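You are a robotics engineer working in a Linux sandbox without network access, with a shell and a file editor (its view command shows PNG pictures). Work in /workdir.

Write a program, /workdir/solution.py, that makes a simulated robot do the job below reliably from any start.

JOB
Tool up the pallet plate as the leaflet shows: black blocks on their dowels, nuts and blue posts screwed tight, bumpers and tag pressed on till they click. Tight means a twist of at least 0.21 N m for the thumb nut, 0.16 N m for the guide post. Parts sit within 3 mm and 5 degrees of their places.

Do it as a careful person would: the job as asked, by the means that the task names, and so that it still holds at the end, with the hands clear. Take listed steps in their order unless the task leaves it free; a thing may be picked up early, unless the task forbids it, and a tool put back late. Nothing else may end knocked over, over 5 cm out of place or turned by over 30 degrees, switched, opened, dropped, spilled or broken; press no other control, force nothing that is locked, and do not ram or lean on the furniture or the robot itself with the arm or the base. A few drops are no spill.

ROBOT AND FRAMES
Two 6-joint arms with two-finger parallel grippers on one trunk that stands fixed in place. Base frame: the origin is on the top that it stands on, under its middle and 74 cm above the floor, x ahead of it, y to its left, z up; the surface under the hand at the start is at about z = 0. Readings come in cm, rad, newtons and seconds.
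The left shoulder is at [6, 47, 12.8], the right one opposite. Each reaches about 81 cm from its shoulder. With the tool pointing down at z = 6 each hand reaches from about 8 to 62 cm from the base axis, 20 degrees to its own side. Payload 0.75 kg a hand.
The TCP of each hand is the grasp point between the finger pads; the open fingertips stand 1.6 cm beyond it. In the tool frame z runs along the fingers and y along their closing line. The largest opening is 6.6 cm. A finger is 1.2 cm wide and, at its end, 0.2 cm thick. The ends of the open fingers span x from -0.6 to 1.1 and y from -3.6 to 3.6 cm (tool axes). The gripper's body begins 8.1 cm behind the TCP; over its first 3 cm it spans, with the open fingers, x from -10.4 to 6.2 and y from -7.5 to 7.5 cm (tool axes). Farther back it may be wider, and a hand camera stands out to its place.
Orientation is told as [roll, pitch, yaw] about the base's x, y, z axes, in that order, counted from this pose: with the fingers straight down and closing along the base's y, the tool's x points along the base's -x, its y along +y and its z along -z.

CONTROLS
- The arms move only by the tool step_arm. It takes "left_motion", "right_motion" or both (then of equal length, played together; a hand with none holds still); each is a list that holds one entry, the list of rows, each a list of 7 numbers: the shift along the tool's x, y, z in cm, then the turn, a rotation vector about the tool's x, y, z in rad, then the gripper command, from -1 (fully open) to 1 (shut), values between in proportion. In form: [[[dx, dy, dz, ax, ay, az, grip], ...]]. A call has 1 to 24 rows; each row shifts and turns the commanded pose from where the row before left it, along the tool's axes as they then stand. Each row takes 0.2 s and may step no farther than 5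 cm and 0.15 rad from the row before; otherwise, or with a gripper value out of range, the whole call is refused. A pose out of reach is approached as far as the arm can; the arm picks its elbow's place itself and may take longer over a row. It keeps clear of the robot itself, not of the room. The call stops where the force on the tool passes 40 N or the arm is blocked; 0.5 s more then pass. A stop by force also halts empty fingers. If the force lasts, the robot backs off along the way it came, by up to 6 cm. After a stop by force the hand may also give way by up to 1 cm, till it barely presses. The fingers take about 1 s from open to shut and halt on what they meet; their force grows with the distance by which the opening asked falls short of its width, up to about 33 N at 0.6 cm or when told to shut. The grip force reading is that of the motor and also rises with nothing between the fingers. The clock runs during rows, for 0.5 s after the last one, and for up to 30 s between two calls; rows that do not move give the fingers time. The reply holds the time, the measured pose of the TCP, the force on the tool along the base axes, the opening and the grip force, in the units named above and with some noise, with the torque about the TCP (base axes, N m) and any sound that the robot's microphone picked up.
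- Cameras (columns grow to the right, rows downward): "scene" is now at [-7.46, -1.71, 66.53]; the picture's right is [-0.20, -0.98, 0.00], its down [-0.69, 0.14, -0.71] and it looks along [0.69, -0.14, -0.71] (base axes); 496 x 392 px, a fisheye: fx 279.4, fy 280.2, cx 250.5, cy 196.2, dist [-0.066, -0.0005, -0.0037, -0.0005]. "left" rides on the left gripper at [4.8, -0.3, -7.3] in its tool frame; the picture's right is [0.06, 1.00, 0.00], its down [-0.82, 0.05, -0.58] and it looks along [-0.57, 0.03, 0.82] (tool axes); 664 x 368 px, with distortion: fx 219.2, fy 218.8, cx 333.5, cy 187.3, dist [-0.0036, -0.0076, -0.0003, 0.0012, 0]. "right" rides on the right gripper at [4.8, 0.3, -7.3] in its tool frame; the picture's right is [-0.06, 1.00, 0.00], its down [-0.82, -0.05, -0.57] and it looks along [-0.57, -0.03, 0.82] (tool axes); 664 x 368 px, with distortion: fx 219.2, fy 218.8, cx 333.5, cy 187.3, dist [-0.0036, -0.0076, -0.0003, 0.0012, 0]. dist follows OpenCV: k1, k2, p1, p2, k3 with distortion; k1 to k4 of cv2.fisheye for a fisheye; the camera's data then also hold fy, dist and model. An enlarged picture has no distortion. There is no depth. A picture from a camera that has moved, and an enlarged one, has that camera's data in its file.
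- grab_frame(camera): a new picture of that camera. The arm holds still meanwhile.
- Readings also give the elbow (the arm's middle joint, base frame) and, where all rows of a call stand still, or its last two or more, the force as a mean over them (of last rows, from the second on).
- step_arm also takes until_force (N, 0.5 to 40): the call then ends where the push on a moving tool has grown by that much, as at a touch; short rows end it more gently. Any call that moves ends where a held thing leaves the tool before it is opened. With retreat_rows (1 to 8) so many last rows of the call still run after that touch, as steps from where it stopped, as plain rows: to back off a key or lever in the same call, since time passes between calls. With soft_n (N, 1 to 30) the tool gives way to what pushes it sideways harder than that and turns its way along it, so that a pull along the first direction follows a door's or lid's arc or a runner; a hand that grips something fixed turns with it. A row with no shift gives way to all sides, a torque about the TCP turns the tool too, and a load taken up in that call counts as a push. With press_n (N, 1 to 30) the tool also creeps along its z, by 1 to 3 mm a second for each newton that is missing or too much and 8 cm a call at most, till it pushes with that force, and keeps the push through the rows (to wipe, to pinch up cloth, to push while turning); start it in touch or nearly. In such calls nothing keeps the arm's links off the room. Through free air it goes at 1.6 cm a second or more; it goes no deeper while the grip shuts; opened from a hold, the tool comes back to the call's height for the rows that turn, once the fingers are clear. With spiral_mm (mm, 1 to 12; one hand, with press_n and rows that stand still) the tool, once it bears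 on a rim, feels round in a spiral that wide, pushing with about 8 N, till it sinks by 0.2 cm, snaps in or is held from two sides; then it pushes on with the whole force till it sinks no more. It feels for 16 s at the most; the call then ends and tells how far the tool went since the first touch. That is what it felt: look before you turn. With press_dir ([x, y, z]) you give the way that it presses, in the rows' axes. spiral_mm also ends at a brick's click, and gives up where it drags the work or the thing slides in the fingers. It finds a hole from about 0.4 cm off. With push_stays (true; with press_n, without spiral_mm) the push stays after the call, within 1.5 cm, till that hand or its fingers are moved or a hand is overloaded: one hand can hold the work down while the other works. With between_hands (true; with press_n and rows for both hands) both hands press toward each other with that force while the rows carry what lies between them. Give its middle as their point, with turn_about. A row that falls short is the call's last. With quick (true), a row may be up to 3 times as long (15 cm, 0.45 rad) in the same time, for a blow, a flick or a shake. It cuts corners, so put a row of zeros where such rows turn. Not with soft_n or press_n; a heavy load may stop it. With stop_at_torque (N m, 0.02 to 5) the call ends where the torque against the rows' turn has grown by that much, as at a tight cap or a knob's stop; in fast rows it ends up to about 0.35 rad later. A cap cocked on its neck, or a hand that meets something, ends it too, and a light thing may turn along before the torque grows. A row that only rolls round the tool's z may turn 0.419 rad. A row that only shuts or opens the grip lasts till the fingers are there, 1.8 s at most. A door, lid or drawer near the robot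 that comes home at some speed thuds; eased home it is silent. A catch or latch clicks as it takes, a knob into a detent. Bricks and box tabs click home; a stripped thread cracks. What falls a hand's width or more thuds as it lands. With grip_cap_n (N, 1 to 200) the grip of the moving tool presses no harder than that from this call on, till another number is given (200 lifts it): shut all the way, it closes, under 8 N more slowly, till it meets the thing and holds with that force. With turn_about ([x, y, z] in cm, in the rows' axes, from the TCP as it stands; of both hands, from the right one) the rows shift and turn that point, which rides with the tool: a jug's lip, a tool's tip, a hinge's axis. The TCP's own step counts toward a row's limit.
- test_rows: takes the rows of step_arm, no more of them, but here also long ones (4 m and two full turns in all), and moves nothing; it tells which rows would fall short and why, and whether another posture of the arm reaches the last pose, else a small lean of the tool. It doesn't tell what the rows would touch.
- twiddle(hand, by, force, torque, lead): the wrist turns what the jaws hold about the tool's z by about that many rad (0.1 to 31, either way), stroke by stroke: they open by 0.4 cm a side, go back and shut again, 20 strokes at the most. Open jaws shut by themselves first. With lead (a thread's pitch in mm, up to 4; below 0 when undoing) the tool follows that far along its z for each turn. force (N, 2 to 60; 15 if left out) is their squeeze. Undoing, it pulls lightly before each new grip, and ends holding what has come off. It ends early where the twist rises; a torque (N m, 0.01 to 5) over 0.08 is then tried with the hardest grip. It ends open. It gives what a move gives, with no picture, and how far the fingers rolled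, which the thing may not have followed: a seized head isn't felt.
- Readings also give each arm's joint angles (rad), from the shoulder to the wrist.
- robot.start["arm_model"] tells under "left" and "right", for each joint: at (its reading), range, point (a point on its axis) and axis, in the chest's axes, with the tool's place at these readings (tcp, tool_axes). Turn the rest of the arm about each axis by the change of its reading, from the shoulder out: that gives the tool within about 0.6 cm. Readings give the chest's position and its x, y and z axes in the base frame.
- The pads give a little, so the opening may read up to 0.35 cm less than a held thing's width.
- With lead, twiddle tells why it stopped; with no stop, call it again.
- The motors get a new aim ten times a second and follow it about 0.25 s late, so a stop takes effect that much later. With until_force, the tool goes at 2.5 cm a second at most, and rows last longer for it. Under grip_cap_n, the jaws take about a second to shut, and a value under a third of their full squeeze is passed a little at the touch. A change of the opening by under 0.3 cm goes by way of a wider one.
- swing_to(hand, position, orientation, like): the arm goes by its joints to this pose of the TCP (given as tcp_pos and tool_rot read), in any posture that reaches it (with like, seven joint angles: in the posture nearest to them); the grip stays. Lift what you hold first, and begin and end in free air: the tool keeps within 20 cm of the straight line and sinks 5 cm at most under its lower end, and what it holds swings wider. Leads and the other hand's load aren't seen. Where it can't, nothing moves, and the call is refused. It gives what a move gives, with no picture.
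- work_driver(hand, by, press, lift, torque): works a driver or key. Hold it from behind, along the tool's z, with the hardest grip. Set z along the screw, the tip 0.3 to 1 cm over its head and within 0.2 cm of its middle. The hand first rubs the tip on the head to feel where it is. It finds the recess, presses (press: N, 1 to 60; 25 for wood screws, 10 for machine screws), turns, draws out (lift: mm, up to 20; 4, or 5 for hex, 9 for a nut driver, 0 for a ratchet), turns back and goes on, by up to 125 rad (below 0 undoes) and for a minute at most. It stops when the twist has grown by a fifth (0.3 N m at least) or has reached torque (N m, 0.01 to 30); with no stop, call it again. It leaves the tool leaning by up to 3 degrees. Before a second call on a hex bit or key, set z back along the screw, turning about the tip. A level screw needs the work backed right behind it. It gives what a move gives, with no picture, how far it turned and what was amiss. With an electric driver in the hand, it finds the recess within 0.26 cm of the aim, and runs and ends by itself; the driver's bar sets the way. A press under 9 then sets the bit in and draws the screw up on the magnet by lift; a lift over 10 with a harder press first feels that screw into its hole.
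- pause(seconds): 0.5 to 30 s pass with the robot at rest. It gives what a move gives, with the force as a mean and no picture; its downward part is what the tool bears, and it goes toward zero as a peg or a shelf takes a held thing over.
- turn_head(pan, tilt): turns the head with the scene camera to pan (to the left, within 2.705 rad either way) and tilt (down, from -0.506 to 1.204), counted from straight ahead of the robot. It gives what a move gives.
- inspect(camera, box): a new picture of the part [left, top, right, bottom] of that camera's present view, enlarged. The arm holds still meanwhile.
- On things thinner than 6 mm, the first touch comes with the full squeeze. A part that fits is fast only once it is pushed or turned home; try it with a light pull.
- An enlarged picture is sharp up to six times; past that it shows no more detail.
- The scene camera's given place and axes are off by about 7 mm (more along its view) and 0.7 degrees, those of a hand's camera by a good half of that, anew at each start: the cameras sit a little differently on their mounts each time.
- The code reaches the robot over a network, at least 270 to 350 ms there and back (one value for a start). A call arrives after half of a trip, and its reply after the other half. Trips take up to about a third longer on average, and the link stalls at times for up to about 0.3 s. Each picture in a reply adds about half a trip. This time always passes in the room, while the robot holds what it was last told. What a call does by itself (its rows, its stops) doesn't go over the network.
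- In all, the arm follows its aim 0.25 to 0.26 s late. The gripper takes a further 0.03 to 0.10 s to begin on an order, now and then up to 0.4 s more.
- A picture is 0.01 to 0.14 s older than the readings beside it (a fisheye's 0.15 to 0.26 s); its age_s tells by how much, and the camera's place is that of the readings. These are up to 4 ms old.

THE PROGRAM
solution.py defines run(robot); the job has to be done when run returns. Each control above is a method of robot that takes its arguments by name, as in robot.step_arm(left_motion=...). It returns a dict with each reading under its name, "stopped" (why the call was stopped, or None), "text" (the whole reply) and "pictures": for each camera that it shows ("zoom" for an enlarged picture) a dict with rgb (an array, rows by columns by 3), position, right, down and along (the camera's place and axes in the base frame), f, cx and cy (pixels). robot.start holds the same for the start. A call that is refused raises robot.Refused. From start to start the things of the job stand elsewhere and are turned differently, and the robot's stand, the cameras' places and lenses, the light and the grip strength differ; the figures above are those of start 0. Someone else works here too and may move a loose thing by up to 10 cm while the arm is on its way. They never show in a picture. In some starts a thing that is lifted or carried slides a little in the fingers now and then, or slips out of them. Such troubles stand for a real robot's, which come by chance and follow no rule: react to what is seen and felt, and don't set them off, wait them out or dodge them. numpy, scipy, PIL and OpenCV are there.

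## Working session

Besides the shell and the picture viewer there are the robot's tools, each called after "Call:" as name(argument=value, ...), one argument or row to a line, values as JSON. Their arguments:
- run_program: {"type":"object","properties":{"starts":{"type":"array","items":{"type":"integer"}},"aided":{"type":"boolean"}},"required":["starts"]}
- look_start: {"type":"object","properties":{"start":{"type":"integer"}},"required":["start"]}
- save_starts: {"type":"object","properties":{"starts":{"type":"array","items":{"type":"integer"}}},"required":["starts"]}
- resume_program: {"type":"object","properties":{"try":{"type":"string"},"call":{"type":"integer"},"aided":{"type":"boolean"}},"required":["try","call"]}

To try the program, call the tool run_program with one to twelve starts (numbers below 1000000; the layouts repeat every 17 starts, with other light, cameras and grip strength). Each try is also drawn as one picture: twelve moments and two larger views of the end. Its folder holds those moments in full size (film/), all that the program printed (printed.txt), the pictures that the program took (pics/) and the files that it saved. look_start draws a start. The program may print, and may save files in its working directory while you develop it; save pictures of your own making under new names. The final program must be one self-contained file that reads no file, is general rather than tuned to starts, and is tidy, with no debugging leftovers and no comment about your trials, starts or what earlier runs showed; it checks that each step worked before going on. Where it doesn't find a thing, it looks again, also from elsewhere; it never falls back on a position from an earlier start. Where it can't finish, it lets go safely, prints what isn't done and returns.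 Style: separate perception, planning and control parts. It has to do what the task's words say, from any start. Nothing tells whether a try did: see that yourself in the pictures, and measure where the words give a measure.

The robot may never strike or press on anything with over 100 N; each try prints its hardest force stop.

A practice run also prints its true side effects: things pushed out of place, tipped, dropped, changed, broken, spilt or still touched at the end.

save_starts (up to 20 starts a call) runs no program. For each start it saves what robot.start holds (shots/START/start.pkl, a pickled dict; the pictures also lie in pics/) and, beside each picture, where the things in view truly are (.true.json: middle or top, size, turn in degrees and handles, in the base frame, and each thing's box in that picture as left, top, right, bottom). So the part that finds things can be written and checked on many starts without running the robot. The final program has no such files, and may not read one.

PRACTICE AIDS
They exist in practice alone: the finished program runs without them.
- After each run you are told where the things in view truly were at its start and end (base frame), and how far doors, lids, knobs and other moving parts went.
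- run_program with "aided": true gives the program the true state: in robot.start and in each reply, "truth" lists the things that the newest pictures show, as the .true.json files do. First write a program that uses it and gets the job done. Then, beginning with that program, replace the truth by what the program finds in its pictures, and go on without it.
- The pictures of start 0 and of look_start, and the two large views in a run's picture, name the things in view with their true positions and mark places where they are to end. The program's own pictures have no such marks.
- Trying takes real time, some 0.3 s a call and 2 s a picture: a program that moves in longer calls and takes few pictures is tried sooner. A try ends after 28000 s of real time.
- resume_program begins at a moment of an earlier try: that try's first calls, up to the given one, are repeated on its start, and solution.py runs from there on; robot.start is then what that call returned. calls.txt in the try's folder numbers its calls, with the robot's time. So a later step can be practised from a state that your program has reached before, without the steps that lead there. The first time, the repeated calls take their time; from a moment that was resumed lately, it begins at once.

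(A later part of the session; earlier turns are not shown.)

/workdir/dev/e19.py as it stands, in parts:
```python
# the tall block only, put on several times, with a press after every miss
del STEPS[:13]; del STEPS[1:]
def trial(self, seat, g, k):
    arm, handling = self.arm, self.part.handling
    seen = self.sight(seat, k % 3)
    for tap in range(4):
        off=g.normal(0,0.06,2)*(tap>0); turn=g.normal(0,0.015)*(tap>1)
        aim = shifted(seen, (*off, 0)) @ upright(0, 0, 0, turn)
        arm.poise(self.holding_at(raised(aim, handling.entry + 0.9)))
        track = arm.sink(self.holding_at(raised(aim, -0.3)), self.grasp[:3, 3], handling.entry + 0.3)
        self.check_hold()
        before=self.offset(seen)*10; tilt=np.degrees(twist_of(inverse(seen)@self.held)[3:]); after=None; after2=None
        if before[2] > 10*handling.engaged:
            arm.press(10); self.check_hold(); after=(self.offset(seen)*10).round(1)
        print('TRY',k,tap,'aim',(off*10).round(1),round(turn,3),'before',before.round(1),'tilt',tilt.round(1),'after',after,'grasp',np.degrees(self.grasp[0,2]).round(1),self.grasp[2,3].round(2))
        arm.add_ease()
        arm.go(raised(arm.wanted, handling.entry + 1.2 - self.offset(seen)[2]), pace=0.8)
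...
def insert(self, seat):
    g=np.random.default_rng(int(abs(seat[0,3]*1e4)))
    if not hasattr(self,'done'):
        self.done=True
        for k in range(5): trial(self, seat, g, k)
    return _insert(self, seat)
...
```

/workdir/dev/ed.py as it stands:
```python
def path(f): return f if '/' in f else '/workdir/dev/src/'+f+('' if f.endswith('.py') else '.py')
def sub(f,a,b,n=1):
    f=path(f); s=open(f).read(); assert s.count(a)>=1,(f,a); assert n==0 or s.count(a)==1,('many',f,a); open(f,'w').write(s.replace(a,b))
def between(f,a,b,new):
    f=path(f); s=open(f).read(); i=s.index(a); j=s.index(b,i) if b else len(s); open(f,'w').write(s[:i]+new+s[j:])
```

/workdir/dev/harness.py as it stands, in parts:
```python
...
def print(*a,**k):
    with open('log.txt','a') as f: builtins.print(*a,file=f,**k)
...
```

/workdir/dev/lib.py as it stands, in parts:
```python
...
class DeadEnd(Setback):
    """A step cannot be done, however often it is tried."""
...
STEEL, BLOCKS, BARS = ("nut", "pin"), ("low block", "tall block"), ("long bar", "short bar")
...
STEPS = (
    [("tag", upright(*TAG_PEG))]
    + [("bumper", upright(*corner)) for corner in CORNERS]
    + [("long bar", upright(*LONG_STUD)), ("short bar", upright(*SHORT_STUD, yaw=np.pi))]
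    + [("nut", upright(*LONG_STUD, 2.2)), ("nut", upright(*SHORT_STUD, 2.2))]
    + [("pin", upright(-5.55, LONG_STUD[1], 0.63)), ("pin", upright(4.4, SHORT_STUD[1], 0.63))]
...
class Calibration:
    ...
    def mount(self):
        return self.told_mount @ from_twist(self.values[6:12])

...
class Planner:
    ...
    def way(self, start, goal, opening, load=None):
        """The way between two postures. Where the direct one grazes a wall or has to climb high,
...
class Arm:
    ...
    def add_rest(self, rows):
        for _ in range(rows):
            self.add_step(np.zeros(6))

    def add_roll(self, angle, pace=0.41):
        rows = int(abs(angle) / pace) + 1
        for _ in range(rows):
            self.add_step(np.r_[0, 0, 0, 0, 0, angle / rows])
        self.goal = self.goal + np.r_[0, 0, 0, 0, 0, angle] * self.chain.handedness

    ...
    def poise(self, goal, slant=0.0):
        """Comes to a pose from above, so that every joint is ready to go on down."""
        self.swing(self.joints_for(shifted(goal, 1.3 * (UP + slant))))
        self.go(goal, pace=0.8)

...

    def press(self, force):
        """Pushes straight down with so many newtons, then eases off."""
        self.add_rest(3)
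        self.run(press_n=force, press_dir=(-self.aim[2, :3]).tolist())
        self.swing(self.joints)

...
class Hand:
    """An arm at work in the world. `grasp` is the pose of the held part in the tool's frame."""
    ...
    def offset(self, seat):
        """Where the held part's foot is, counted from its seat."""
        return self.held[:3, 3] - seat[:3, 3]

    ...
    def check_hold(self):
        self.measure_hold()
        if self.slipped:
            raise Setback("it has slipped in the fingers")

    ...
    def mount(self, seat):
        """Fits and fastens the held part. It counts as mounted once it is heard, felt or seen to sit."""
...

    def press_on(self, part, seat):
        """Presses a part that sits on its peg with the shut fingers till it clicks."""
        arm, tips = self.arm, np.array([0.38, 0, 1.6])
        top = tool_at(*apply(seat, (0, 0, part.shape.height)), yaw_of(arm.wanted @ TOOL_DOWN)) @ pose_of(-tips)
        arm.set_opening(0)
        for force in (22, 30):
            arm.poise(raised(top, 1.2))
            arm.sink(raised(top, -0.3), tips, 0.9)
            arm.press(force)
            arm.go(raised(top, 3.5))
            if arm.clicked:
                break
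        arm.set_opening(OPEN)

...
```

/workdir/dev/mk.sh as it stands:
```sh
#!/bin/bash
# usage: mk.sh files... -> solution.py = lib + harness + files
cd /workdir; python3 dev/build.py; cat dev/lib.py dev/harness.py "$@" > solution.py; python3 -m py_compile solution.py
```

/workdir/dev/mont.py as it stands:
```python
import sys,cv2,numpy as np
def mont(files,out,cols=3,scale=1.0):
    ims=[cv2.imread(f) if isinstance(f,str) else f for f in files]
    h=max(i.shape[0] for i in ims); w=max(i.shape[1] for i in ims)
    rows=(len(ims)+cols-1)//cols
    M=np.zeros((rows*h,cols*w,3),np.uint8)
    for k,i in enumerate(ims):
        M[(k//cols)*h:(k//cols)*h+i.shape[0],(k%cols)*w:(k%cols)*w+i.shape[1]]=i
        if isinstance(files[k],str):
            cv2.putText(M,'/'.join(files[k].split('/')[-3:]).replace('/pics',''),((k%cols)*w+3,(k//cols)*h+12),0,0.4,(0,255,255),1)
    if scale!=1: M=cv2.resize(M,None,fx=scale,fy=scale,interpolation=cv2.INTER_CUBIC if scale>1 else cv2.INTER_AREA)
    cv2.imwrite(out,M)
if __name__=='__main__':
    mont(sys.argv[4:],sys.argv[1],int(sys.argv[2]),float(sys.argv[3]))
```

View /workdir/runs/035_start4/film.png

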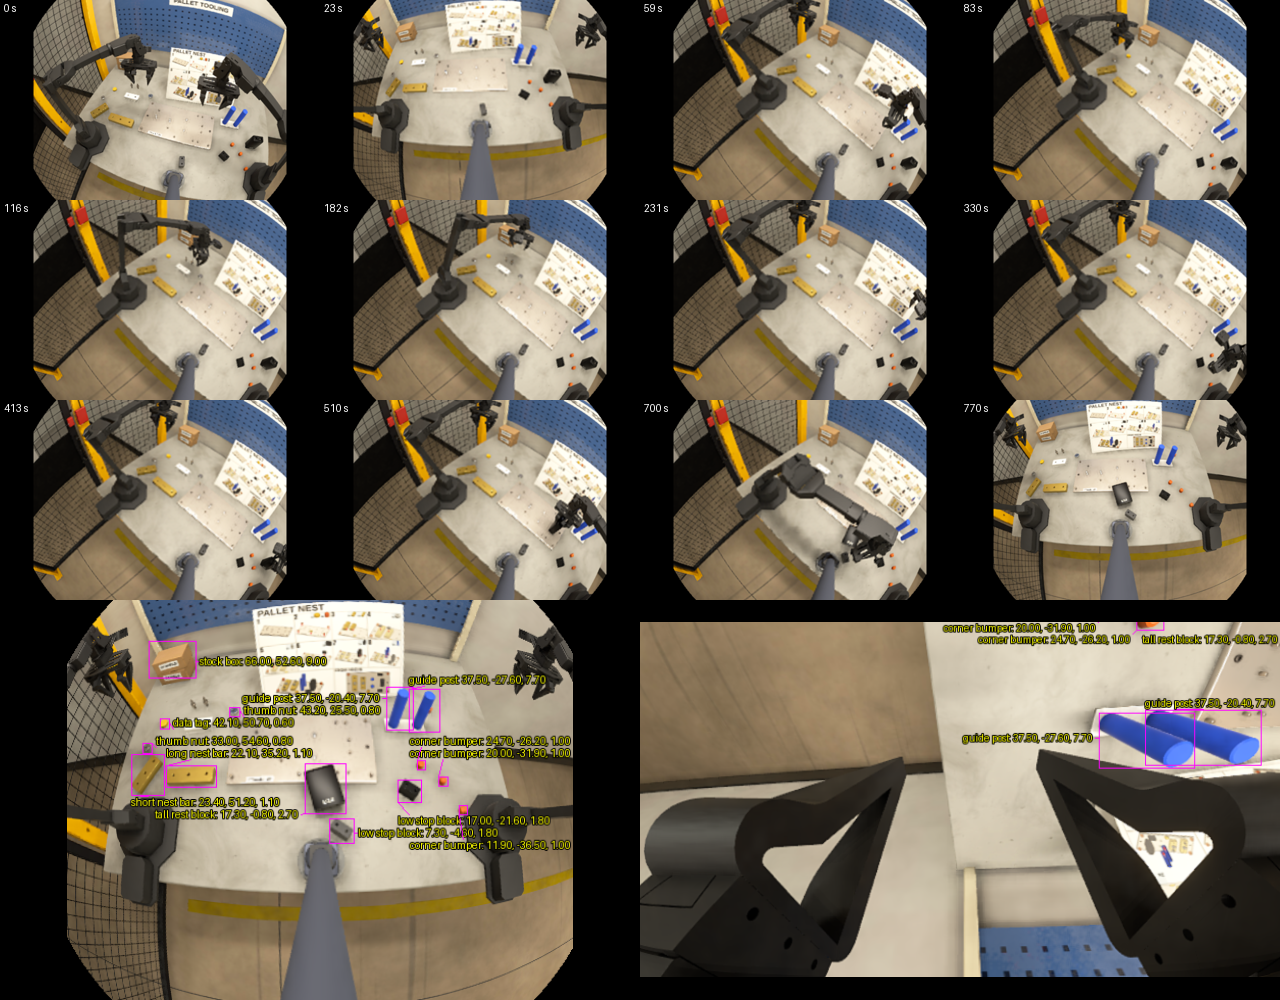

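```bash
cd /workdir && cp -r dev/src dev/src_034 && python3 - <<'EOF'
import sys; sys.path.insert(0,'dev')
from ed import *
sub('70_arm','''    def press(self, force):
        """Pushes straight down with so many newtons, then eases off."""
        self.add_rest(3)
''','''    def press(self, force, rolls=()):
        """Pushes straight down with so many newtons, through these slow turns of the wrist, then eases off."""
        self.add_rest(3)
        for angle in rolls:
            self.add_roll(angle, 0.008)
''')
sub('80_hand','''            self.check_hold()
            if not arm.clicked and handling.engaged < self.offset(seen)[2] < handling.entry - 0.2:
                arm.press(15 if handling.fastening == "click" else 10)
                self.check_hold()
            height''','''            self.check_hold()
            self.coax(seen)
            height''')
sub('80_hand','''    def press_on(self, part, seat):''','''    def coax(self, seat):
        """Pushes on a part that may have begun to enter, and once more if it has given way.
        One with two holes jams at the least turn, so it is also turned to and fro."""
        arm, handling = self.arm, self.part.handling
        highest = handling.entry + (0.4 if self.part.kind in BLOCKS else -0.2)
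        for _ in range(2):
            height = self.offset(seat)[2]
            if arm.clicked or not handling.engaged < height < highest:
                break
            arm.press(15 if handling.fastening == "click" else 10, (0.03, -0.06, 0.03) if handling.period else ())
            self.check_hold()
            print('   coaxed', round(height * 10, 1), (self.offset(seat) * 10).round(1))  # dbg
            highest = height - 0.1

    def press_on(self, part, seat):''')
s=open('dev/e19.py').read()
s=s.replace("arm.press(10); self.check_hold(); after","self.coax(seen); after").replace("for k in range(5)","for k in range(4)")
s=s.replace("del STEPS[:13]; del STEPS[1:]","STEPS[:]=[STEPS[13],STEPS[11]]+STEPS[:11]+[STEPS[12]]+STEPS[14:]\n_mount=Hand.mount\ndef mount(self,seat):\n    kind=self.part.kind; _mount(self,seat)\n    if kind=='low block': raise DeadEnd('enough')\nHand.mount=mount")
s=s.replace("""    if not hasattr(self,'done'):
        self.done=True
        for k in range(4): trial""","""    if not hasattr(Hand,self.part.kind):
        setattr(Hand,self.part.kind,1)
        for k in range(4 if self.part.kind=='tall block' else 2): trial""")
s=s.replace("        arm.poise(","        arm.clicked=False\n        arm.poise(")
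open('dev/e20.py','w').write(s)
EOF
cat dev/e20.py; dev/mk.sh dev/e20.py
```

```text
# the tall block only, put on several times, with a press after every miss
STEPS[:]=[STEPS[13],STEPS[11]]+STEPS[:11]+[STEPS[12]]+STEPS[14:]
_mount=Hand.mount
def mount(self,seat):
    kind=self.part.kind; _mount(self,seat)
    if kind=='low block': raise DeadEnd('enough')
Hand.mount=mount
def trial(self, seat, g, k):
    arm, handling = self.arm, self.part.handling
    seen = self.sight(seat, k % 3)
    for tap in range(4):
        off=g.normal(0,0.06,2)*(tap>0); turn=g.normal(0,0.015)*(tap>1)
        aim = shifted(seen, (*off, 0)) @ upright(0, 0, 0, turn)
        arm.clicked=False
        arm.poise(self.holding_at(raised(aim, handling.entry + 0.9)))
        track = arm.sink(self.holding_at(raised(aim, -0.3)), self.grasp[:3, 3], handling.entry + 0.3)
        self.check_hold()
        before=self.offset(seen)*10; tilt=np.degrees(twist_of(inverse(seen)@self.held)[3:]); after=None; after2=None
        if before[2] > 10*handling.engaged:
            self.coax(seen); after=(self.offset(seen)*10).round(1)
        print('TRY',k,tap,'aim',(off*10).round(1),round(turn,3),'before',before.round(1),'tilt',tilt.round(1),'after',after,'grasp',np.degrees(self.grasp[0,2]).round(1),self.grasp[2,3].round(2))
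        arm.add_ease()
        arm.go(raised(arm.wanted, handling.entry + 1.2 - self.offset(seen)[2]), pace=0.8)
_insert=Hand.insert
def insert(self, seat):
    g=np.random.default_rng(int(abs(seat[0,3]*1e4)))
    if not hasattr(Hand,self.part.kind):
        setattr(Hand,self.part.kind,1)
        for k in range(4 if self.part.kind=='tall block' else 2): trial(self, seat, g, k)
    return _insert(self, seat)
Hand.insert=insert
Job.review=lambda self: None
```

Call:
run_program(
  starts=[118,7,12,4],
  aided=true,
)

```text
start 118: the program ran to its end; ended at 639 s after 451 calls; force stops 0; side effects: none; picture: runs/036_start118/film.png
truly, at the start (base frame, cm): long nest bar middle [43.0, 15.1, 1.1], turned 178.0 degrees; locating pin middle [15.4, 15.0, 2.2], turned 48.0 degrees; low stop block middle [20.6, -46.2, 1.8], turned -63.0 degrees; short nest bar middle [14.5, 30.4, 1.1], turned 49.0 degrees; locating pin middle [33.4, 58.8, 2.2], turned 103.0 degrees; low stop block middle [15.4, -9.6, 1.8], turned -174.0 degrees; tall rest block middle [49.3, -28.3, 4.8], turned 5.0 degrees; thumb nut middle [32.5, 29.8, 0.8], turned -123.0 degrees; thumb nut middle [28.4, 55.0, 0.8], turned 114.0 degrees; guide post middle [37.5, -20.4, 7.7], turned -90.0 degrees; guide post middle [37.5, -27.6, 7.7], turned -90.0 degrees; corner bumper middle [0.4, -10.1, 1.0], turned -78.0 degrees; corner bumper middle [48.2, -36.5, 1.0], turned -146.0 degrees; corner bumper middle [23.8, -21.2, 1.0], turned -38.0 degrees; corner bumper middle [31.7, -23.2, 1.0], turned 8.0 degrees; data tag middle [31.0, 44.6, 0.6], turned 179.0 degrees
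truly, at the end (base frame, cm): long nest bar middle [43.0, 15.1, 1.1], turned 178.0 degrees; low stop block middle [20.6, -46.2, 1.8], turned -63.0 degrees; short nest bar middle [14.5, 30.4, 1.1], turned 49.0 degrees; locating pin middle [33.4, 58.8, 2.2], turned 103.0 degrees; low stop block middle [37.1, -5.5, 3.0], turned -90.0 degrees; tall rest block middle [29.5, -7.5, 6.0], turned 0.0 degrees; thumb nut middle [32.5, 29.8, 0.8], turned -123.0 degrees; thumb nut middle [28.4, 55.0, 0.8], turned 114.0 degrees; guide post middle [37.5, -20.4, 7.7], turned -90.0 degrees; guide post middle [37.5, -27.6, 7.7], turned -90.0 degrees; corner bumper middle [0.4, -10.1, 1.0], turned -78.0 degrees; corner bumper middle [48.2, -36.5, 1.0], turned -146.0 degrees; corner bumper middle [23.8, -21.2, 1.0], turned -38.0 degrees; corner bumper middle [31.7, -23.2, 1.0], turned 8.0 degrees; data tag middle [31.0, 44.6, 0.6], turned 179.0 degrees; stock box middle [66.0, 52.6, 9.0], turned -87.0 degrees

start 7: the program ran to its end; ended at 1016 s after 723 calls; force stops 0; side effects: none; picture: runs/036_start7/film.png
truly, at the start (base frame, cm): long nest bar middle [36.4, 18.6, 1.1], turned -104.0 degrees; low stop block middle [33.7, -45.2, 1.8], turned -172.0 degrees; short nest bar middle [27.6, 31.9, 1.1], turned 170.0 degrees; locating pin middle [7.3, 14.8, 2.2], turned -61.0 degrees; low stop block middle [51.3, -30.8, 1.8], turned -149.0 degrees; tall rest block middle [4.5, -31.3, 4.8], turned -153.0 degrees; thumb nut middle [18.0, 21.9, 0.8], turned 48.0 degrees; thumb nut middle [39.3, 36.4, 0.8], turned 104.0 degrees; guide post middle [37.5, -30.4, 7.7], turned -90.0 degrees; guide post middle [37.5, -37.6, 7.7], turned -90.0 degrees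; corner bumper middle [45.3, -43.1, 1.0], turned 161.0 degrees; corner bumper middle [30.9, -57.4, 1.0], turned 86.0 degrees; corner bumper middle [20.3, -35.7, 1.0], turned -43.0 degrees; corner bumper middle [50.9, -23.4, 1.0], turned -74.0 degrees; data tag middle [16.1, 37.9, 0.6], turned 95.0 degrees; leaflet middle [57.0, 1.2, 13.3], turned -94.0 degrees
truly, at the end (base frame, cm): long nest bar middle [36.4, 18.6, 1.1], turned -104.0 degrees; locating pin middle [49.4, 27.2, 2.2], turned -25.0 degrees; low stop block middle [33.7, -45.2, 1.8], turned -172.0 degrees; short nest bar middle [27.6, 31.9, 1.1], turned 170.0 degrees; low stop block middle [37.1, -15.5, 3.0], turned 90.0 degrees; tall rest block middle [29.5, -17.5, 6.0], turned -180.0 degrees; thumb nut middle [18.0, 21.9, 0.8], turned 48.0 degrees; thumb nut middle [39.3, 36.4, 0.8], turned 104.0 degrees; guide post middle [37.5, -30.4, 7.7], turned -90.0 degrees; guide post middle [37.5, -37.6, 7.7], turned -90.0 degrees; corner bumper middle [45.3, -43.1, 1.0], turned 161.0 degrees; corner bumper middle [30.9, -57.4, 1.0], turned 86.0 degrees; corner bumper middle [20.3, -35.7, 1.0], turned -43.0 degrees; corner bumper middle [50.9, -23.4, 1.0], turned -74.0 degrees; data tag middle [16.1, 37.9, 0.6], turned 95.0 degrees; stock box middle [66.0, 42.6, 9.0], turned -87.0 degrees

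start 12: the program ran to its end; ended at 580 s after 425 calls; force stops 0; side effects: none; picture: runs/036_start12/film.png
truly, at the start (base frame, cm): long nest bar middle [54.4, 27.2, 1.1], turned -170.0 degrees; locating pin middle [43.2, 5.9, 2.2], turned 58.0 degrees; low stop block middle [22.3, -28.7, 1.8], turned -129.0 degrees; short nest bar middle [24.5, 34.5, 1.1], turned 8.0 degrees; locating pin middle [26.6, 20.2, 2.2], turned -38.0 degrees; low stop block middle [52.9, -41.6, 1.8], turned 163.0 degrees; tall rest block middle [6.7, -8.9, 4.8], turned 157.0 degrees; thumb nut middle [31.6, 19.1, 0.8], turned -162.0 degrees; thumb nut middle [36.9, 43.8, 0.8], turned -174.0 degrees; guide post middle [37.5, -30.4, 7.7], turned -90.0 degrees; guide post middle [37.5, -37.6, 7.7], turned -90.0 degrees; corner bumper middle [17.8, -43.4, 1.0], turned 87.0 degrees; corner bumper middle [20.2, -39.0, 1.0], turned 81.0 degrees; corner bumper middle [26.1, -43.1, 1.0], turned 177.0 degrees; corner bumper middle [43.4, -25.0, 1.0], turned -178.0 degrees; data tag middle [2.6, 10.8, 0.6], turned 66.0 degrees
truly, at the end (base frame, cm): long nest bar middle [54.4, 27.2, 1.1], turned -170.0 degrees; locating pin middle [43.2, 5.9, 2.2], turned 58.0 degrees; low stop block middle [22.3, -28.7, 1.8], turned -129.0 degrees; short nest bar middle [24.5, 34.5, 1.1], turned 8.0 degrees; locating pin middle [26.6, 20.2, 2.2], turned -38.0 degrees; low stop block middle [37.1, -15.5, 3.0], turned -89.0 degrees; tall rest block middle [29.5, -17.5, 6.0], turned 180.0 degrees; thumb nut middle [31.6, 19.1, 0.8], turned -162.0 degrees; thumb nut middle [36.9, 43.8, 0.8], turned -174.0 degrees; guide post middle [37.5, -30.4, 7.7], turned -90.0 degrees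; guide post middle [37.5, -37.6, 7.7], turned -90.0 degrees; corner bumper middle [17.8, -43.4, 1.0], turned 87.0 degrees; corner bumper middle [20.2, -39.0, 1.0], turned 81.0 degrees; corner bumper middle [26.1, -43.1, 1.0], turned 177.0 degrees; corner bumper middle [43.4, -25.0, 1.0], turned -178.0 degrees; data tag middle [2.6, 10.8, 0.6], turned 66.0 degrees

start 4: the program ran to its end; ended at 878 s after 589 calls; force stops 0; side effects: none; picture: runs/036_start4/film.png
truly, at the start (base frame, cm): long nest bar middle [22.1, 35.2, 1.1], turned 0.0 degrees; low stop block middle [9.7, -1.4, 1.8], turned -167.0 degrees; short nest bar middle [23.4, 51.2, 1.1], turned -121.0 degrees; locating pin middle [47.6, 35.7, 2.2], turned -56.0 degrees; low stop block middle [17.0, -21.6, 1.8], turned 55.0 degrees; tall rest block middle [26.3, -38.9, 4.8], turned 92.0 degrees; thumb nut middle [43.2, 25.5, 0.8], turned -156.0 degrees; thumb nut middle [33.0, 54.6, 0.8], turned 135.0 degrees; guide post middle [37.5, -20.4, 7.7], turned -90.0 degrees; guide post middle [37.5, -27.6, 7.7], turned -90.0 degrees; corner bumper middle [44.2, -32.9, 1.0], turned 93.0 degrees; corner bumper middle [20.0, -31.9, 1.0], turned -138.0 degrees; corner bumper middle [24.7, -26.2, 1.0], turned 126.0 degrees; corner bumper middle [11.9, -36.5, 1.0], turned -12.0 degrees; data tag middle [42.1, 50.7, 0.6], turned 29.0 degrees; leaflet middle [56.5, -3.4, 13.3], turned -84.0 degrees
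truly, at the end (base frame, cm): long nest bar middle [22.1, 35.2, 1.1], turned 0.0 degrees; low stop block middle [9.7, -1.4, 1.8], turned -167.0 degrees; short nest bar middle [23.4, 51.2, 1.1], turned -121.0 degrees; locating pin middle [47.6, 35.7, 2.2], turned -56.0 degrees; low stop block middle [37.1, -5.5, 3.0], turned 90.0 degrees; tall rest block middle [29.5, -7.5, 6.0], turned 0.0 degrees; thumb nut middle [43.2, 25.5, 0.8], turned -156.0 degrees; thumb nut middle [33.0, 54.6, 0.8], turned 135.0 degrees; guide post middle [37.5, -20.4, 7.7], turned -90.0 degrees; guide post middle [37.5, -27.6, 7.7], turned -90.0 degrees; corner bumper middle [44.2, -32.9, 1.0], turned 93.0 degrees; corner bumper middle [20.0, -31.9, 1.0], turned -138.0 degrees; corner bumper middle [24.7, -26.2, 1.0], turned 126.0 degrees; corner bumper middle [11.9, -36.5, 1.0], turned -12.0 degrees; data tag middle [42.1, 50.7, 0.6], turned 29.0 degrees; stock box middle [66.0, 52.6, 9.0], turned -87.0 degrees
```

```bash
cd /workdir && cp dev/final_033.py solution.py; for s in 118 7 12 4; do echo "--- $s"; grep "^TRY\|setback\|   tap\|^==\|Error" runs/036_start$s/log.txt | grep -v "after None" | sed 's/  */ /g' | cut -c1-150; echo direct: $(grep -c "after None" runs/036_start$s/log.txt); done
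```

```text
--- 118
== tall block [29.707 -7.087 1.2 ] t 76.5
TRY 0 0 aim [ 0. -0.] 0.0 before [-0.3 0.2 9.7] tilt [-0.2 0.1 0.2] after [-0.3 0.2 2. ] grasp 0.3 6.92
TRY 1 2 aim [-0.3 -0.4] 0.018 before [-0. 0.9 10.4] tilt [ 0.3 -0.1 1.3] after [-0.3 0.5 1.7] grasp 0.5 6.87
TRY 2 0 aim [0. 0.] -0.0 before [-0.2 0.4 8.9] tilt [-0.2 0.2 0.4] after [-0.4 0.4 0.8] grasp 0.6 6.91
TRY 2 1 aim [0.3 0.1] -0.0 before [-0.3 0.4 8.5] tilt [0.2 0.1 0. ] after [-0.5 0.2 1. ] grasp 0.5 6.89
TRY 2 2 aim [-1.2 -0.4] -0.037 before [-0.7 0.4 10. ] tilt [-0.2 0.2 -2. ] after [-0.1 0.5 2.8] grasp 0.3 6.9
TRY 2 3 aim [ 1. -0.2] 0.025 before [ 0.3 -1. 9.8] tilt [-0.4 5. 2.4] after [ 0.6 -0.4 9.2] grasp -4.5 7.77
TRY 3 1 aim [0.2 0.3] 0.0 before [-0. -0.5 10.5] tilt [-0.3 0. -0.1] after [-0.3 -0.3 3.2] grasp -5.0 7.76
TRY 3 2 aim [0.8 0. ] 0.019 before [ 0.5 -0.8 10.6] tilt [-0.4 -0.1 0.8] after [-0.1 -0.6 2.9] grasp -4.7 7.76
TRY 3 3 aim [-0.1 -0.8] -0.022 before [ 0.1 -0.6 11.1] tilt [-0. -0.2 -1.1] after [-0.1 -0.5 2.9] grasp -4.9 7.76
 tap 0 aim [0. 0.] 0.0 touch [ 0.4 -0.4] at [-0.1 -0.5 3. ]
== low block [37.322 -5.005 1.2 ] t 388.0
TRY 0 2 aim [ 0.1 -1.4] 0.039 before [ 0.6 -0.8 8.9] tilt [-0.1 0. 2.6] after [ 1.7 -0.1 9.1] grasp 0.4 2.34
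TRY 1 2 aim [1.2 0.2] 0.008 before [0.8 0.1 9.5] tilt [-0.1 0.2 0.7] after [1.1 0.8 9.7] grasp -0.9 2.56
 tap 0 aim [0. 0.] 0.0 touch [-0.9 0.4] at [-0.8 0.7 -0.7]
A setback: enough.
direct: 13
--- 7
== tall block [ 28.253 -17.239 1.2 ] t 264.8
TRY 0 1 aim [-0.2 -0.6] 0.0 before [-0.7 -1. 12.1] tilt [-0.1 1. 0. ] after [-0.6 -0.1 12.5] grasp 14.9 7.0
TRY 0 2 aim [0.2 1. ] 0.024 before [-0.5 1.3 12.5] tilt [0.1 0.8 1.7] after [-0.6 1.4 12.5] grasp 13.7 7.03
TRY 0 3 aim [-0.1 0.1] -0.01 before [ 0.1 0.5 12.7] tilt [ 0.1 0.2 -0.8] after [-0.2 0.9 12.8] grasp 13.7 7.04
TRY 1 0 aim [-0. 0.] -0.0 before [ 0.3 0.3 12. ] tilt [ 0.1 -0.1 0.3] after [ 0.4 0.3 11.3] grasp 12.2 7.09
TRY 1 1 aim [-0. 0.3] 0.0 before [-0.1 0.2 12. ] tilt [-0.1 -0.2 0.1] after [ 0.2 0.9 11.8] grasp 11.7 7.07
TRY 1 2 aim [0.1 0.2] -0.003 before [ 0.2 0.7 12.1] tilt [ 0.5 0. -0.1] after [-0.1 1.3 12.1] grasp 11.5 7.06
TRY 1 3 aim [0.3 0. ] -0.005 before [-0. 1.5 12. ] tilt [ 0.4 0.2 -0.5] after [-0.2 1.7 11.9] grasp 11.2 7.08
TRY 2 1 aim [ 0.2 -0.8] -0.0 before [ 1.1 -0.9 13. ] tilt [ 0.2 0.3 -0.2] after [ 0.7 -0. 12.9] grasp 10.7 7.07
TRY 2 2 aim [0.2 0.1] 0.016 before [ 0.5 0.1 12.9] tilt [ 0. -0. 0.9] after [ 1.1 0.4 12.4] grasp 11.0 7.12
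TRY 2 3 aim [-0.5 0.7] -0.008 before [-0.3 0.8 12.5] tilt [-0.3 -0.1 -0.3] after [-0.1 -0.1 12.1] grasp 10.9 7.14
TRY 3 0 aim [0. 0.] -0.0 before [-1.3 -0.7 11.6] tilt [-0.3 0.6 0.2] after [-0.1 0.8 11.5] grasp 11.1 7.13
TRY 3 1 aim [0.4 0.7] -0.0 before [ 1. 1.2 11.4] tilt [ 0.2 -0.1 0. ] after [ 0.7 1.1 11.4] grasp 11.0 7.14
TRY 3 2 aim [0. 0.7] 0.005 before [-1.1 1.5 11.4] tilt [0. 0.4 0.2] after [-0.2 1.2 11.4] grasp 11.0 7.12
TRY 3 3 aim [0.1 0.6] -0.006 before [-0.5 0.7 11.3] tilt [-0.1 0.2 -0.2] after [-0. 1.1 11.2] grasp 10.9 7.13
 tap 0 aim [0. 0.] 0.0 touch [-0.6 -0.3] at [-0.6 1.9 11.4]
 tap 1 aim [0.2 0.2] 0.0 touch [-0.9 1.2] at [-0.7 1.6 11.4]
 tap 2 aim [0.5 0. ] 0.0 touch [0.9 0.6] at [ 1.2 0.8 11.3]
 tap 3 aim [ 0.2 -0.2] 0.018 touch [-0.1 -0.3] at [ 0.4 0.7 11.5]
 tap 4 aim [ 0.8 -0.5] 0.018 touch [-0.3 -1.2] at [ 0.6 0.6 12.1]
 tap 5 aim [0.2 0.5] 0.018 touch [ 0.5 -0.6] at [ 0.6 1.9 11.8]
 tap 6 aim [0. 0.8] -0.018 touch [-0.2 1.3] at [-0.3 2. 11.9]
 tap 7 aim [0.2 0.5] -0.018 touch [-0.4 -0.9] at [ 1.3 1.4 11.9]
 tap 8 aim [0.2 0.5] -0.018 touch [1.1 0.6] at [ 0.5 1.1 11.7]
 tap 9 aim [-1.2 0.2] 0 touch [-0.9 1.3] at [-1.9 0.8 11.8]
 tap 10 aim [-1.5 0. ] 0 touch [-1.6 0. ] at [-1.2 0.8 11.7]
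 tap 11 aim [ 1.5 -0.8] 0 touch [ 1.4 -1. ] at [ 2.4 -0.5 11.2]
 tap 12 aim [0. 0.5] 0.035 touch [ 0.2 -0.4] at [-0.2 1.1 10.9]
 tap 13 aim [0.8 1.8] 0.035 touch [0.4 2.6] at [ 0.6 3.3 11.2]
 tap 14 aim [-1.5 -1.5] 0.035 touch [-1.2 -2.9] at [-1.3 -2.3 2. ]
== low block [ 35.904 -15.292 1.2 ] t 822.8
TRY 0 2 aim [-0.2 0.9] 0.022 before [-0.3 1. 7.4] tilt [-0.4 0.2 1.2] after [-0.2 0.9 0.2] grasp -8.0 2.21
TRY 1 2 aim [-0.4 -0.1] 0.024 before [-0.4 0.3 7.3] tilt [0.2 0.4 1.6] after [-0.6 0.6 -0. ] grasp -7.8 2.21
 tap 0 aim [0. 0.] 0.0 touch [-0.1 0.8] at [-0.2 0.7 0.4]
A setback: enough.
direct: 8
--- 12
== tall block [ 30.105 -17.627 1.2 ] t 76.0
TRY 0 2 aim [ 0.5 -0.1] 0.024 before [-0.2 -0.5 9.2] tilt [-0.2 0. 1.3] after [-0.2 -0.2 0.8] grasp 0.0 6.94
TRY 0 3 aim [-0.1 -0.6] 0.029 before [-0.3 -0.5 9.7] tilt [0.1 0.1 1.7] after [-0.3 -0.3 10. ] grasp 0.2 6.86
TRY 1 1 aim [ 0.2 -0.6] 0.0 before [-0.3 -0.6 8.8] tilt [-0. 0.1 0.1] after [-0.4 -0.3 0.8] grasp 0.3 6.93
TRY 1 2 aim [-0.7 0.9] 0.007 before [-0.5 2.4 10.3] tilt [-0.2 0.1 0.7] after [-0.1 2.9 10.5] grasp 0.1 6.94
TRY 1 3 aim [ 0.1 -0.6] -0.027 before [-0.5 -0.2 8.2] tilt [ 0.1 -0.7 -0.9] after [-0.5 -0.2 1.1] grasp -0.6 6.94
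TRY 2 2 aim [ 0.5 -0.2] 0.002 before [-0.1 0.5 9.6] tilt [-0.1 -0.9 0.4] after [0.3 0.7 1.7] grasp -1.0 6.94
TRY 3 0 aim [-0. -0.] -0.0 before [-0.4 -0.5 10.6] tilt [ 0.2 -0.2 0.3] after [-0.3 -0.6 3.1] grasp -0.6 6.89
TRY 3 2 aim [0.5 0.2] -0.021 before [ 0.1 0.5 11.9] tilt [ 0. -1.1 -1.2] after [-0.2 -0.1 4.8] grasp -2.3 6.92
 tap 0 aim [0. 0.] 0.0 touch [-0.7 -0.4] at [-1. -0.6 1.1]
== low block [ 37.761 -15.7 1.2 ] t 393.5
 tap 0 aim [0. 0.] 0.0 touch [-0.2 0.9] at [-0.3 1. -0.2]
A setback: enough.
direct: 16
--- 4
== tall block [28.845 -6.961 1.2 ] t 293.8
TRY 0 0 aim [0. 0.] -0.0 before [-1. -0.4 10.2] tilt [-0. 0.2 0.2] after [-0.8 -0.4 2.2] grasp 0.6 6.91
TRY 0 1 aim [0. 0.2] 0.0 before [ 1. 0.2 11.9] tilt [-0.1 -0.3 0.1] after [ 1.6 1.6 11.8] grasp 0.4 6.92
TRY 0 2 aim [ 0.3 -1.1] -0.011 before [-1.2 -0.3 10.1] tilt [-0.1 0.4 -0.5] after [-0.6 -0.4 2.4] grasp 0.5 6.89
TRY 0 3 aim [0.5 0.6] 0.011 before [-0.6 -0.3 10.2] tilt [-0.2 0.2 0.8] after [-0.8 -0.2 2.7] grasp -0.4 6.92
TRY 1 0 aim [ 0. -0.] 0.0 before [-0.3 0.4 11.5] tilt [0.3 0.2 0.3] after [ 0.3 2.2 11.2] grasp 0.7 7.0
TRY 1 1 aim [-0.5 -0.2] -0.0 before [-0.1 -1. 8.8] tilt [ 0. 1. -0.4] after [-0.1 -0.8 3.1] grasp -0.1 6.94
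TRY 1 2 aim [-0.9 0.3] 0.023 before [-0.4 -1. 11.4] tilt [-0.1 -0.5 1.5] after [-0.1 -1.3 2. ] grasp 0.2 6.88
TRY 1 3 aim [0.2 0.7] -0.028 before [ 1.2 1.8 12.3] tilt [ 0.6 -0.3 -1.5] after [ 1.9 3.1 12.1] grasp 0.0 6.85
TRY 2 0 aim [-0. -0.] -0.0 before [ 0. 0.5 11.8] tilt [-0. -0. 0.1] after [-0.4 -0.6 2.4] grasp 0.2 6.84
TRY 2 1 aim [-0.5 0.9] 0.0 before [-0.4 0.1 11. ] tilt [ 0.2 -0.4 0.3] after [0. 0.8 2.2] grasp 0.6 6.87
TRY 2 2 aim [ 0.3 -0.5] 0.007 before [ 1.2 -0.5 12.5] tilt [ 0.1 -0.4 0.7] after [ 1.9 1.2 12.5] grasp 0.6 6.82
TRY 3 0 aim [-0. 0.] 0.0 before [-0.3 -0.1 10.5] tilt [-0.1 0.2 0.1] after [-0.5 0.1 2.9] grasp 1.1 6.79
TRY 3 1 aim [-0.1 -0.4] 0.0 before [-0.5 -0.1 10. ] tilt [ 0.2 -0.1 0. ] after [-0.3 0.4 2.7] grasp 1.2 6.79
TRY 3 2 aim [ 0.6 -0.6] 0.008 before [-0.2 0.3 10.9] tilt [0.1 0.7 1.1] after [-0.7 -0.3 8.1] grasp -2.9 6.82
TRY 3 3 aim [0.7 0. ] 0.006 before [ 0.9 2.6 12.1] tilt [ 1.6 -0.3 0.6] after [ 0.9 3.5 11.8] grasp -3.0 6.9
 tap 0 aim [0. 0.] 0.0 touch [ 0.5 -0.2] at [ 1.4 1.8 12.6]
 tap 1 aim [-0.2 0.2] 0.0 touch [-0.5 -0.2] at [-0.8 -0.3 2.4]
== low block [36.453 -4.853 1.2 ] t 677.8
TRY 0 0 aim [-0. -0.] 0.0 before [0.5 0.6 9.7] tilt [-0.2 -0.3 -0.1] after [0.7 0.3 9.9] grasp -8.8 2.4
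TRY 0 2 aim [1.5 0.4] -0.012 before [1.4 1.1 9.7] tilt [-0.7 -0.3 -0.5] after [1.8 1.5 9.7] grasp -8.8 2.41
TRY 0 3 aim [-0.8 0.4] -0.005 before [-0.4 0.6 8.9] tilt [ 0.7 0.1 -0.4] after [-1.1 -0.5 0.1] grasp -7.9 2.37
TRY 1 3 aim [0.7 0.4] -0.022 before [-0.6 -0.2 8.3] tilt [ 0.5 0.1 -1.3] after [-0.9 -0.3 1. ] grasp -7.8 2.35
 tap 0 aim [0. 0.] 0.0 touch [-0.4 -0. ] at [-0.4 -0.1 0.9]
A setback: enough.
direct: 5
```

```bash
cd /workdir && awk '/^== tall/{n=1} /^TRY 1 0/{n=0} n' runs/036_start7/log.txt | grep -v "^      ?\|track\|sink" | cut -c1-150 | head -50; sed -n 225,300p dev/src/55_plan.py
```

```text
== tall block [ 28.253 -17.239   1.2  ] t 264.8
  #74 examine pin score 0.28 n 210 moved [ 0.1 -0.3 -0.8] [ 0.   0.  -0.1]
  #75 examine pin score 0.35 n 310 moved [-0.   1.3  2.7] [-0.1  0.   0. ]
  #76 examine pin score 0.26 n 172 moved [-0.1 -0.2  0.3] [0. 0. 0.]
   examined pin [((0, 1), np.float64(1.6), -4, np.float64(0.13)), ((0, 1), np.float64(-1.4), -4, np.float64(0.18)), ((0, 1), np.float64(-1.5), -7, np.
   fetch tall block [((0, 0), array([  3. , -30.8,   0. ]))] -0.13 -0.02
  #78 measure tall block score 0.78 n 290 moved [-0.1  0.2  1.8] [0.2 0.  0. ]
   [202 test_rows t=None]  right hand would fall short: row 13 (row 13: the arm would meet the robot's body; short by 1.2 cm and 0.0 rad; no clear pos
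   [203 test_rows t=None]  every row is in reach
   plan right tall block [  2.9 -30.7   0.2] -0.13 -0.08 [0.24 0.   7.24 0.   0.3  0.  ] barred 1
  #79 measure tall block score 0.54 n 259 moved [ 2.  -0.9 -0.4] [ 0.1 -0.2 -0. ]
  #80 held tall block score 0.45 n 192 moved [-1.8 -1.   1.1] [-0.4  0.4  0.1]
     grasp [-1.759 -0.009  6.887] [16.5  0.3] 3.54
  #81 held tall block score 0.43 n 243 moved [-0.4 -0.2 -0.5] [-0.1 -0.1  0. ]
     grasp [-1.735 -0.026  6.943] [16.6  0.5] 3.54
  #82 plate score 0.69 n 212 moved [ 0.1  0.2 -1. ] [0.2 0.  0.2]
  #83 target score 0.73 n 128 moved [ 0.  0. -0.] [ 0. -0.  0.]
  #84 held tall block score 0.46 n 242 moved [-0.9 -0.1  0.1] [-0.1  0.8  0. ]
     grasp [-1.647 -0.041  6.959] [15.8  0.6] 3.54
TRY 0 0 aim [0. 0.] 0.0 before [-2.  -0.9  2.7] tilt [-0.4  1.1  0.1] after None grasp 15.8 6.96
  #85 held tall block score 0.47 n 246 moved [-0.9 -0.1 -0.2] [-0.1  0.8  0.1]
     grasp [-1.563 -0.051  7.   ] [15.1  0.7] 3.54
  #86 held tall block score 0.48 n 242 moved [-0.2 -0.1  0.1] [-0.1  0.2  0.1]
     grasp [-1.545 -0.058  6.996] [14.9  0.8] 3.54
   coaxed 12.1 [-0.6 -0.1 12.5]
TRY 0 1 aim [-0.2 -0.6] 0.0 before [-0.7 -1.  12.1] tilt [-0.1  1.   0. ] after [-0.6 -0.1 12.5] grasp 14.9 7.0
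  #87 held tall block score 0.49 n 232 moved [-1.2 -0.2  0. ] [-0.2  1.   0.1]
     grasp [-1.429 -0.074  7.024] [13.9  1. ] 3.59
  #88 held tall block score 0.49 n 230 moved [-0.2 -0.1 -0. ] [-0.1  0.2  0. ]
     grasp [-1.407 -0.086  7.032] [13.7  1. ] 3.58
   coaxed 12.5 [-0.6  1.4 12.5]
TRY 0 2 aim [0.2 1. ] 0.024 before [-0.5  1.3 12.5] tilt [0.1 0.8 1.7] after [-0.6  1.4 12.5] grasp 13.7 7.03
  #89 held tall block score 0.50 n 229 moved [-0. -0. -0.] [-0.  0. -0.]
     grasp [-1.407 -0.088  7.033] [13.7  1.1] 3.58
  #90 held tall block score 0.51 n 229 moved [-0.1  0.  -0. ] [0.  0.1 0. ]
     grasp [-1.4   -0.086  7.036] [13.7  1. ] 3.58
   coaxed 12.7 [-0.2  0.9 12.8]
TRY 0 3 aim [-0.1  0.1] -0.01 before [ 0.1  0.5 12.7] tilt [ 0.1  0.2 -0.8] after [-0.2  0.9 12.8] grasp 13.7 7.04
  #91 held tall block score 0.51 n 231 moved [-0.2 -0.3 -0.1] [-0.2  0.1 -0.1]
     grasp [-1.383 -0.113  7.054] [13.5  1.2] 3.58
  #92 plate score 0.65 n 311 moved [-0.1 -0.1 -0.1] [0. 0. 0.]
  #93 target score 0.79 n 128 moved [ 0.  0. -0.] [ 0. -0. -0.]
  #94 held tall block score 0.50 n 230 moved [0.1 0.1 0.1] [ 0.1 -0.1  0.1]
     grasp [-1.392 -0.103  7.045] [13.6  1.1] 3.58
  #95 held tall block score 0.57 n 239 moved [-1.4  0.1 -0.1] [0.1 1.4 0.2]
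     grasp [-1.257 -0.095  7.086] [12.2  1.1] 3.58
   coaxed 12.0 [ 0.4  0.3 11.3]
        """Of some grips, each with how awkward it is, those that can be had on the part at this pose:
        each with its worth, the best first."""
        part, shape, options = self.part, self.part.shape, []
        ground = apply(pose, shape.hull)[:, 2].min()
        for awkwardness, grip in grips:
            tool, opening = pose @ grip, opening_for(shape, grip)
            foot_gap = self.foot_gap(tool)
            barred = any(unlikeness(tool, other) < 0.13 for other in part.barred_grips)
            too_deep = apply(tool, finger_corners(opening))[:, 2].min() < ground - 0.25
            if barred or too_deep or foot_gap < -0.8 or breadth(shape, grip) > OPEN - 1.2:
                continue
            room = min(self.room(tool, opening, self.backed_off), 0.6 * foot_gap + 0.3)
            posture = self.posture(tool) if room > self.TIGHTEST else None
            if posture is None or self.posture(self.backed_off(tool, 3.5)) is None:
                continue
            failures = sum(unlikeness(tool, other) < 0.9 for other in part.failed_grips)
            strain = 0.1 * abs(posture[5]) + 1.5 * max(1.3 - posture[2], 0)
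            options.append((room + min(room - 0.4, 0) - awkwardness - strain - failures, grip))
        return ranked(options)

    def grips(self, pose, awkward=False, farthest=1.0):
        """The grips from above. An awkward one may lean, span the part's length, or be off its
        middle by up to `farthest` steps of at most a quarter of that length."""
        shape, handling, grips = self.part.shape, self.part.handling, []
        yaws, leans, shares = turns(min(handling.period, np.pi)), [0], [0]
        if awkward:
            yaws, leans = turns(min(handling.period, np.pi / 2)), np.linspace(-0.75, 0.75, 11)
            shares = sorted({0, -1, 1, -farthest, farthest}, key=abs) if handling.period else [0]
        for (rank, hold), yaw, lean, share in itertools.product(enumerate(handling.holds), yaws, leans, shares):
            along = share * min(np.max(shape.hull @ (np.cos(yaw), np.sin(yaw), 0)) / 2, 2.5)
            grips.append((0.6 * rank + 1.2 * abs(lean) + 0.4 * share ** 2, grip_of(handling, hold, yaw, lean, along)))
        return self.rated(pose, grips)

    def righting_grips(self, pose):
        """The grips on a fallen part that lean about halfway toward its top, so that they can set
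        it down a quarter turn nearer to upright."""
        part, shape, grips = self.part, self.part.shape, []
        pads = (max(0.95 - shape.hull[:, 0].max(), 0), 0, max(shape.height / 2, 0.95))
        for turn, lean, side in itertools.product(turns(part.handling.period), np.linspace(0.5, 1, 11), (0, np.pi)):
            grip = upright(0, 0, 0, turn) @ pose_of(pads, (0, lean, 0)) @ tool_at(0, 0, 0, side) @ pose_of(-PAD_MIDDLE)
            room = min(bench_gap(inverse(part.righted(grip)[1]) @ grip), gap(shape.cloud, grip, BODY_BOXES))
            if room > 0.5:
                grips.append((max(1.2 - room, 0) + abs(lean - np.pi / 4), grip))
        return self.rated(pose, grips)

    def any_grips(self, pose):
        """The grips for just moving the part, each with its worth, the best first."""
        if self.within_reach(self.facing(pose)) is None:
            return []
        options = self.grips(pose)
        return options if options and options[0][0] > self.AMPLE else self.grips(pose, awkward=True, farthest=1.55)

    def seating(self, grip, seat, period, screwed=False):
        """The best of the part's poses that a seat allows when it is so held, with its worth; or None."""
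        handling, options = self.part.handling, []
        sights = apply(self.world.plate, [piece.middle for piece in PLATE.solids + PLATE.marks])
        for turn in turns(period):
            pose = seat @ upright(0, 0, 0, turn)
            tool = pose @ grip
            posture = self.posture(raised(tool, handling.entry + 2.3))
            if posture is None and not screwed:
                continue
            room = self.room(raised(tool, 0.3 * screwed), breadth(self.part.shape, grip) + 1, raised)
            if screwed and room < 0.2:
                return None
            if posture is not None and room > self.TIGHTEST and self.posture(tool) is not None:
                roll = posture[5] * self.chain.handedness[5]
                strain = 0.1 * abs(roll) + 0.5 * max(roll - 0.5, 0) * screwed
                options.append((room - strain + 1.5 * outlook(tool, sights), pose))
        return best_of(options)

    def mounting(self, grip, seat):
        handling = self.part.handling
        return self.seating(grip, seat, handling.period, handling.fastening == "screw")

    def direct_grips(self, pose, seat):
```

```bash
cd /workdir && sed -n 300,325p dev/src/55_plan.py; grep -n "held tall" runs/036_start4/log.txt | head -2;  python3 dev/mont.py view/m.png 2 1.0 runs/036_start7/fit084.jpg runs/036_start7/fit094.jpg runs/036_start7/fit140.jpg runs/034_start118/fit157.jpg
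```

```text
    def direct_grips(self, pose, seat):
        """The grips on the part at this pose with which it can be mounted too, each with its worth, the best first."""
        if self.posture(self.facing(seat)) is None or self.within_reach(self.facing(pose)) is None:
            return []
        handling, mountings, options = self.part.handling, {}, []
        for awkward in (False,) if handling.fastening == "screw" else (False, True):
            options = []
            for worth, grip in self.grips(pose, awkward):
                key = tuple(np.round(grip[:3].ravel() if handling.period else grip[2], 1))
                if key not in mountings:
                    mountings[key] = self.mounting(grip, seat)
                if mountings[key]:
                    options.append((worth, mountings[key][0], grip))
            if any(worth > self.AMPLE for worth, _, _ in options):
                break
        easiest = max((ease for _, ease, _ in options), default=0)
        return ranked((worth + 0.6 * (ease - easiest), grip) for worth, ease, grip in options)

    def onward_grips(self, pose, seat):
        """The grips that bring the part a step further: to its seat, or nearer to upright."""
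        return self.direct_grips(pose, seat) if self.part.stance == UPRIGHT else self.righting_grips(pose)

    def stands(self, seat, grasp, opening, sights):
        """Poses beside a seat, the best first, from which the camera sees these points past the held part."""
        shape, mount = self.part.shape, self.calibration.mount[:3, 3]
        over = raised(seat, self.part.handling.entry + 2.2) @ inverse(grasp)
472:  #83 held tall block score 0.47 n 252 moved [ 0.7 -0.3  1.2] [ 0.3 -0.  -0.6]
474:  #84 held tall block score 0.44 n 260 moved [-0.  -0.4  0.5] [-0.3 -0.  -0.1]
```

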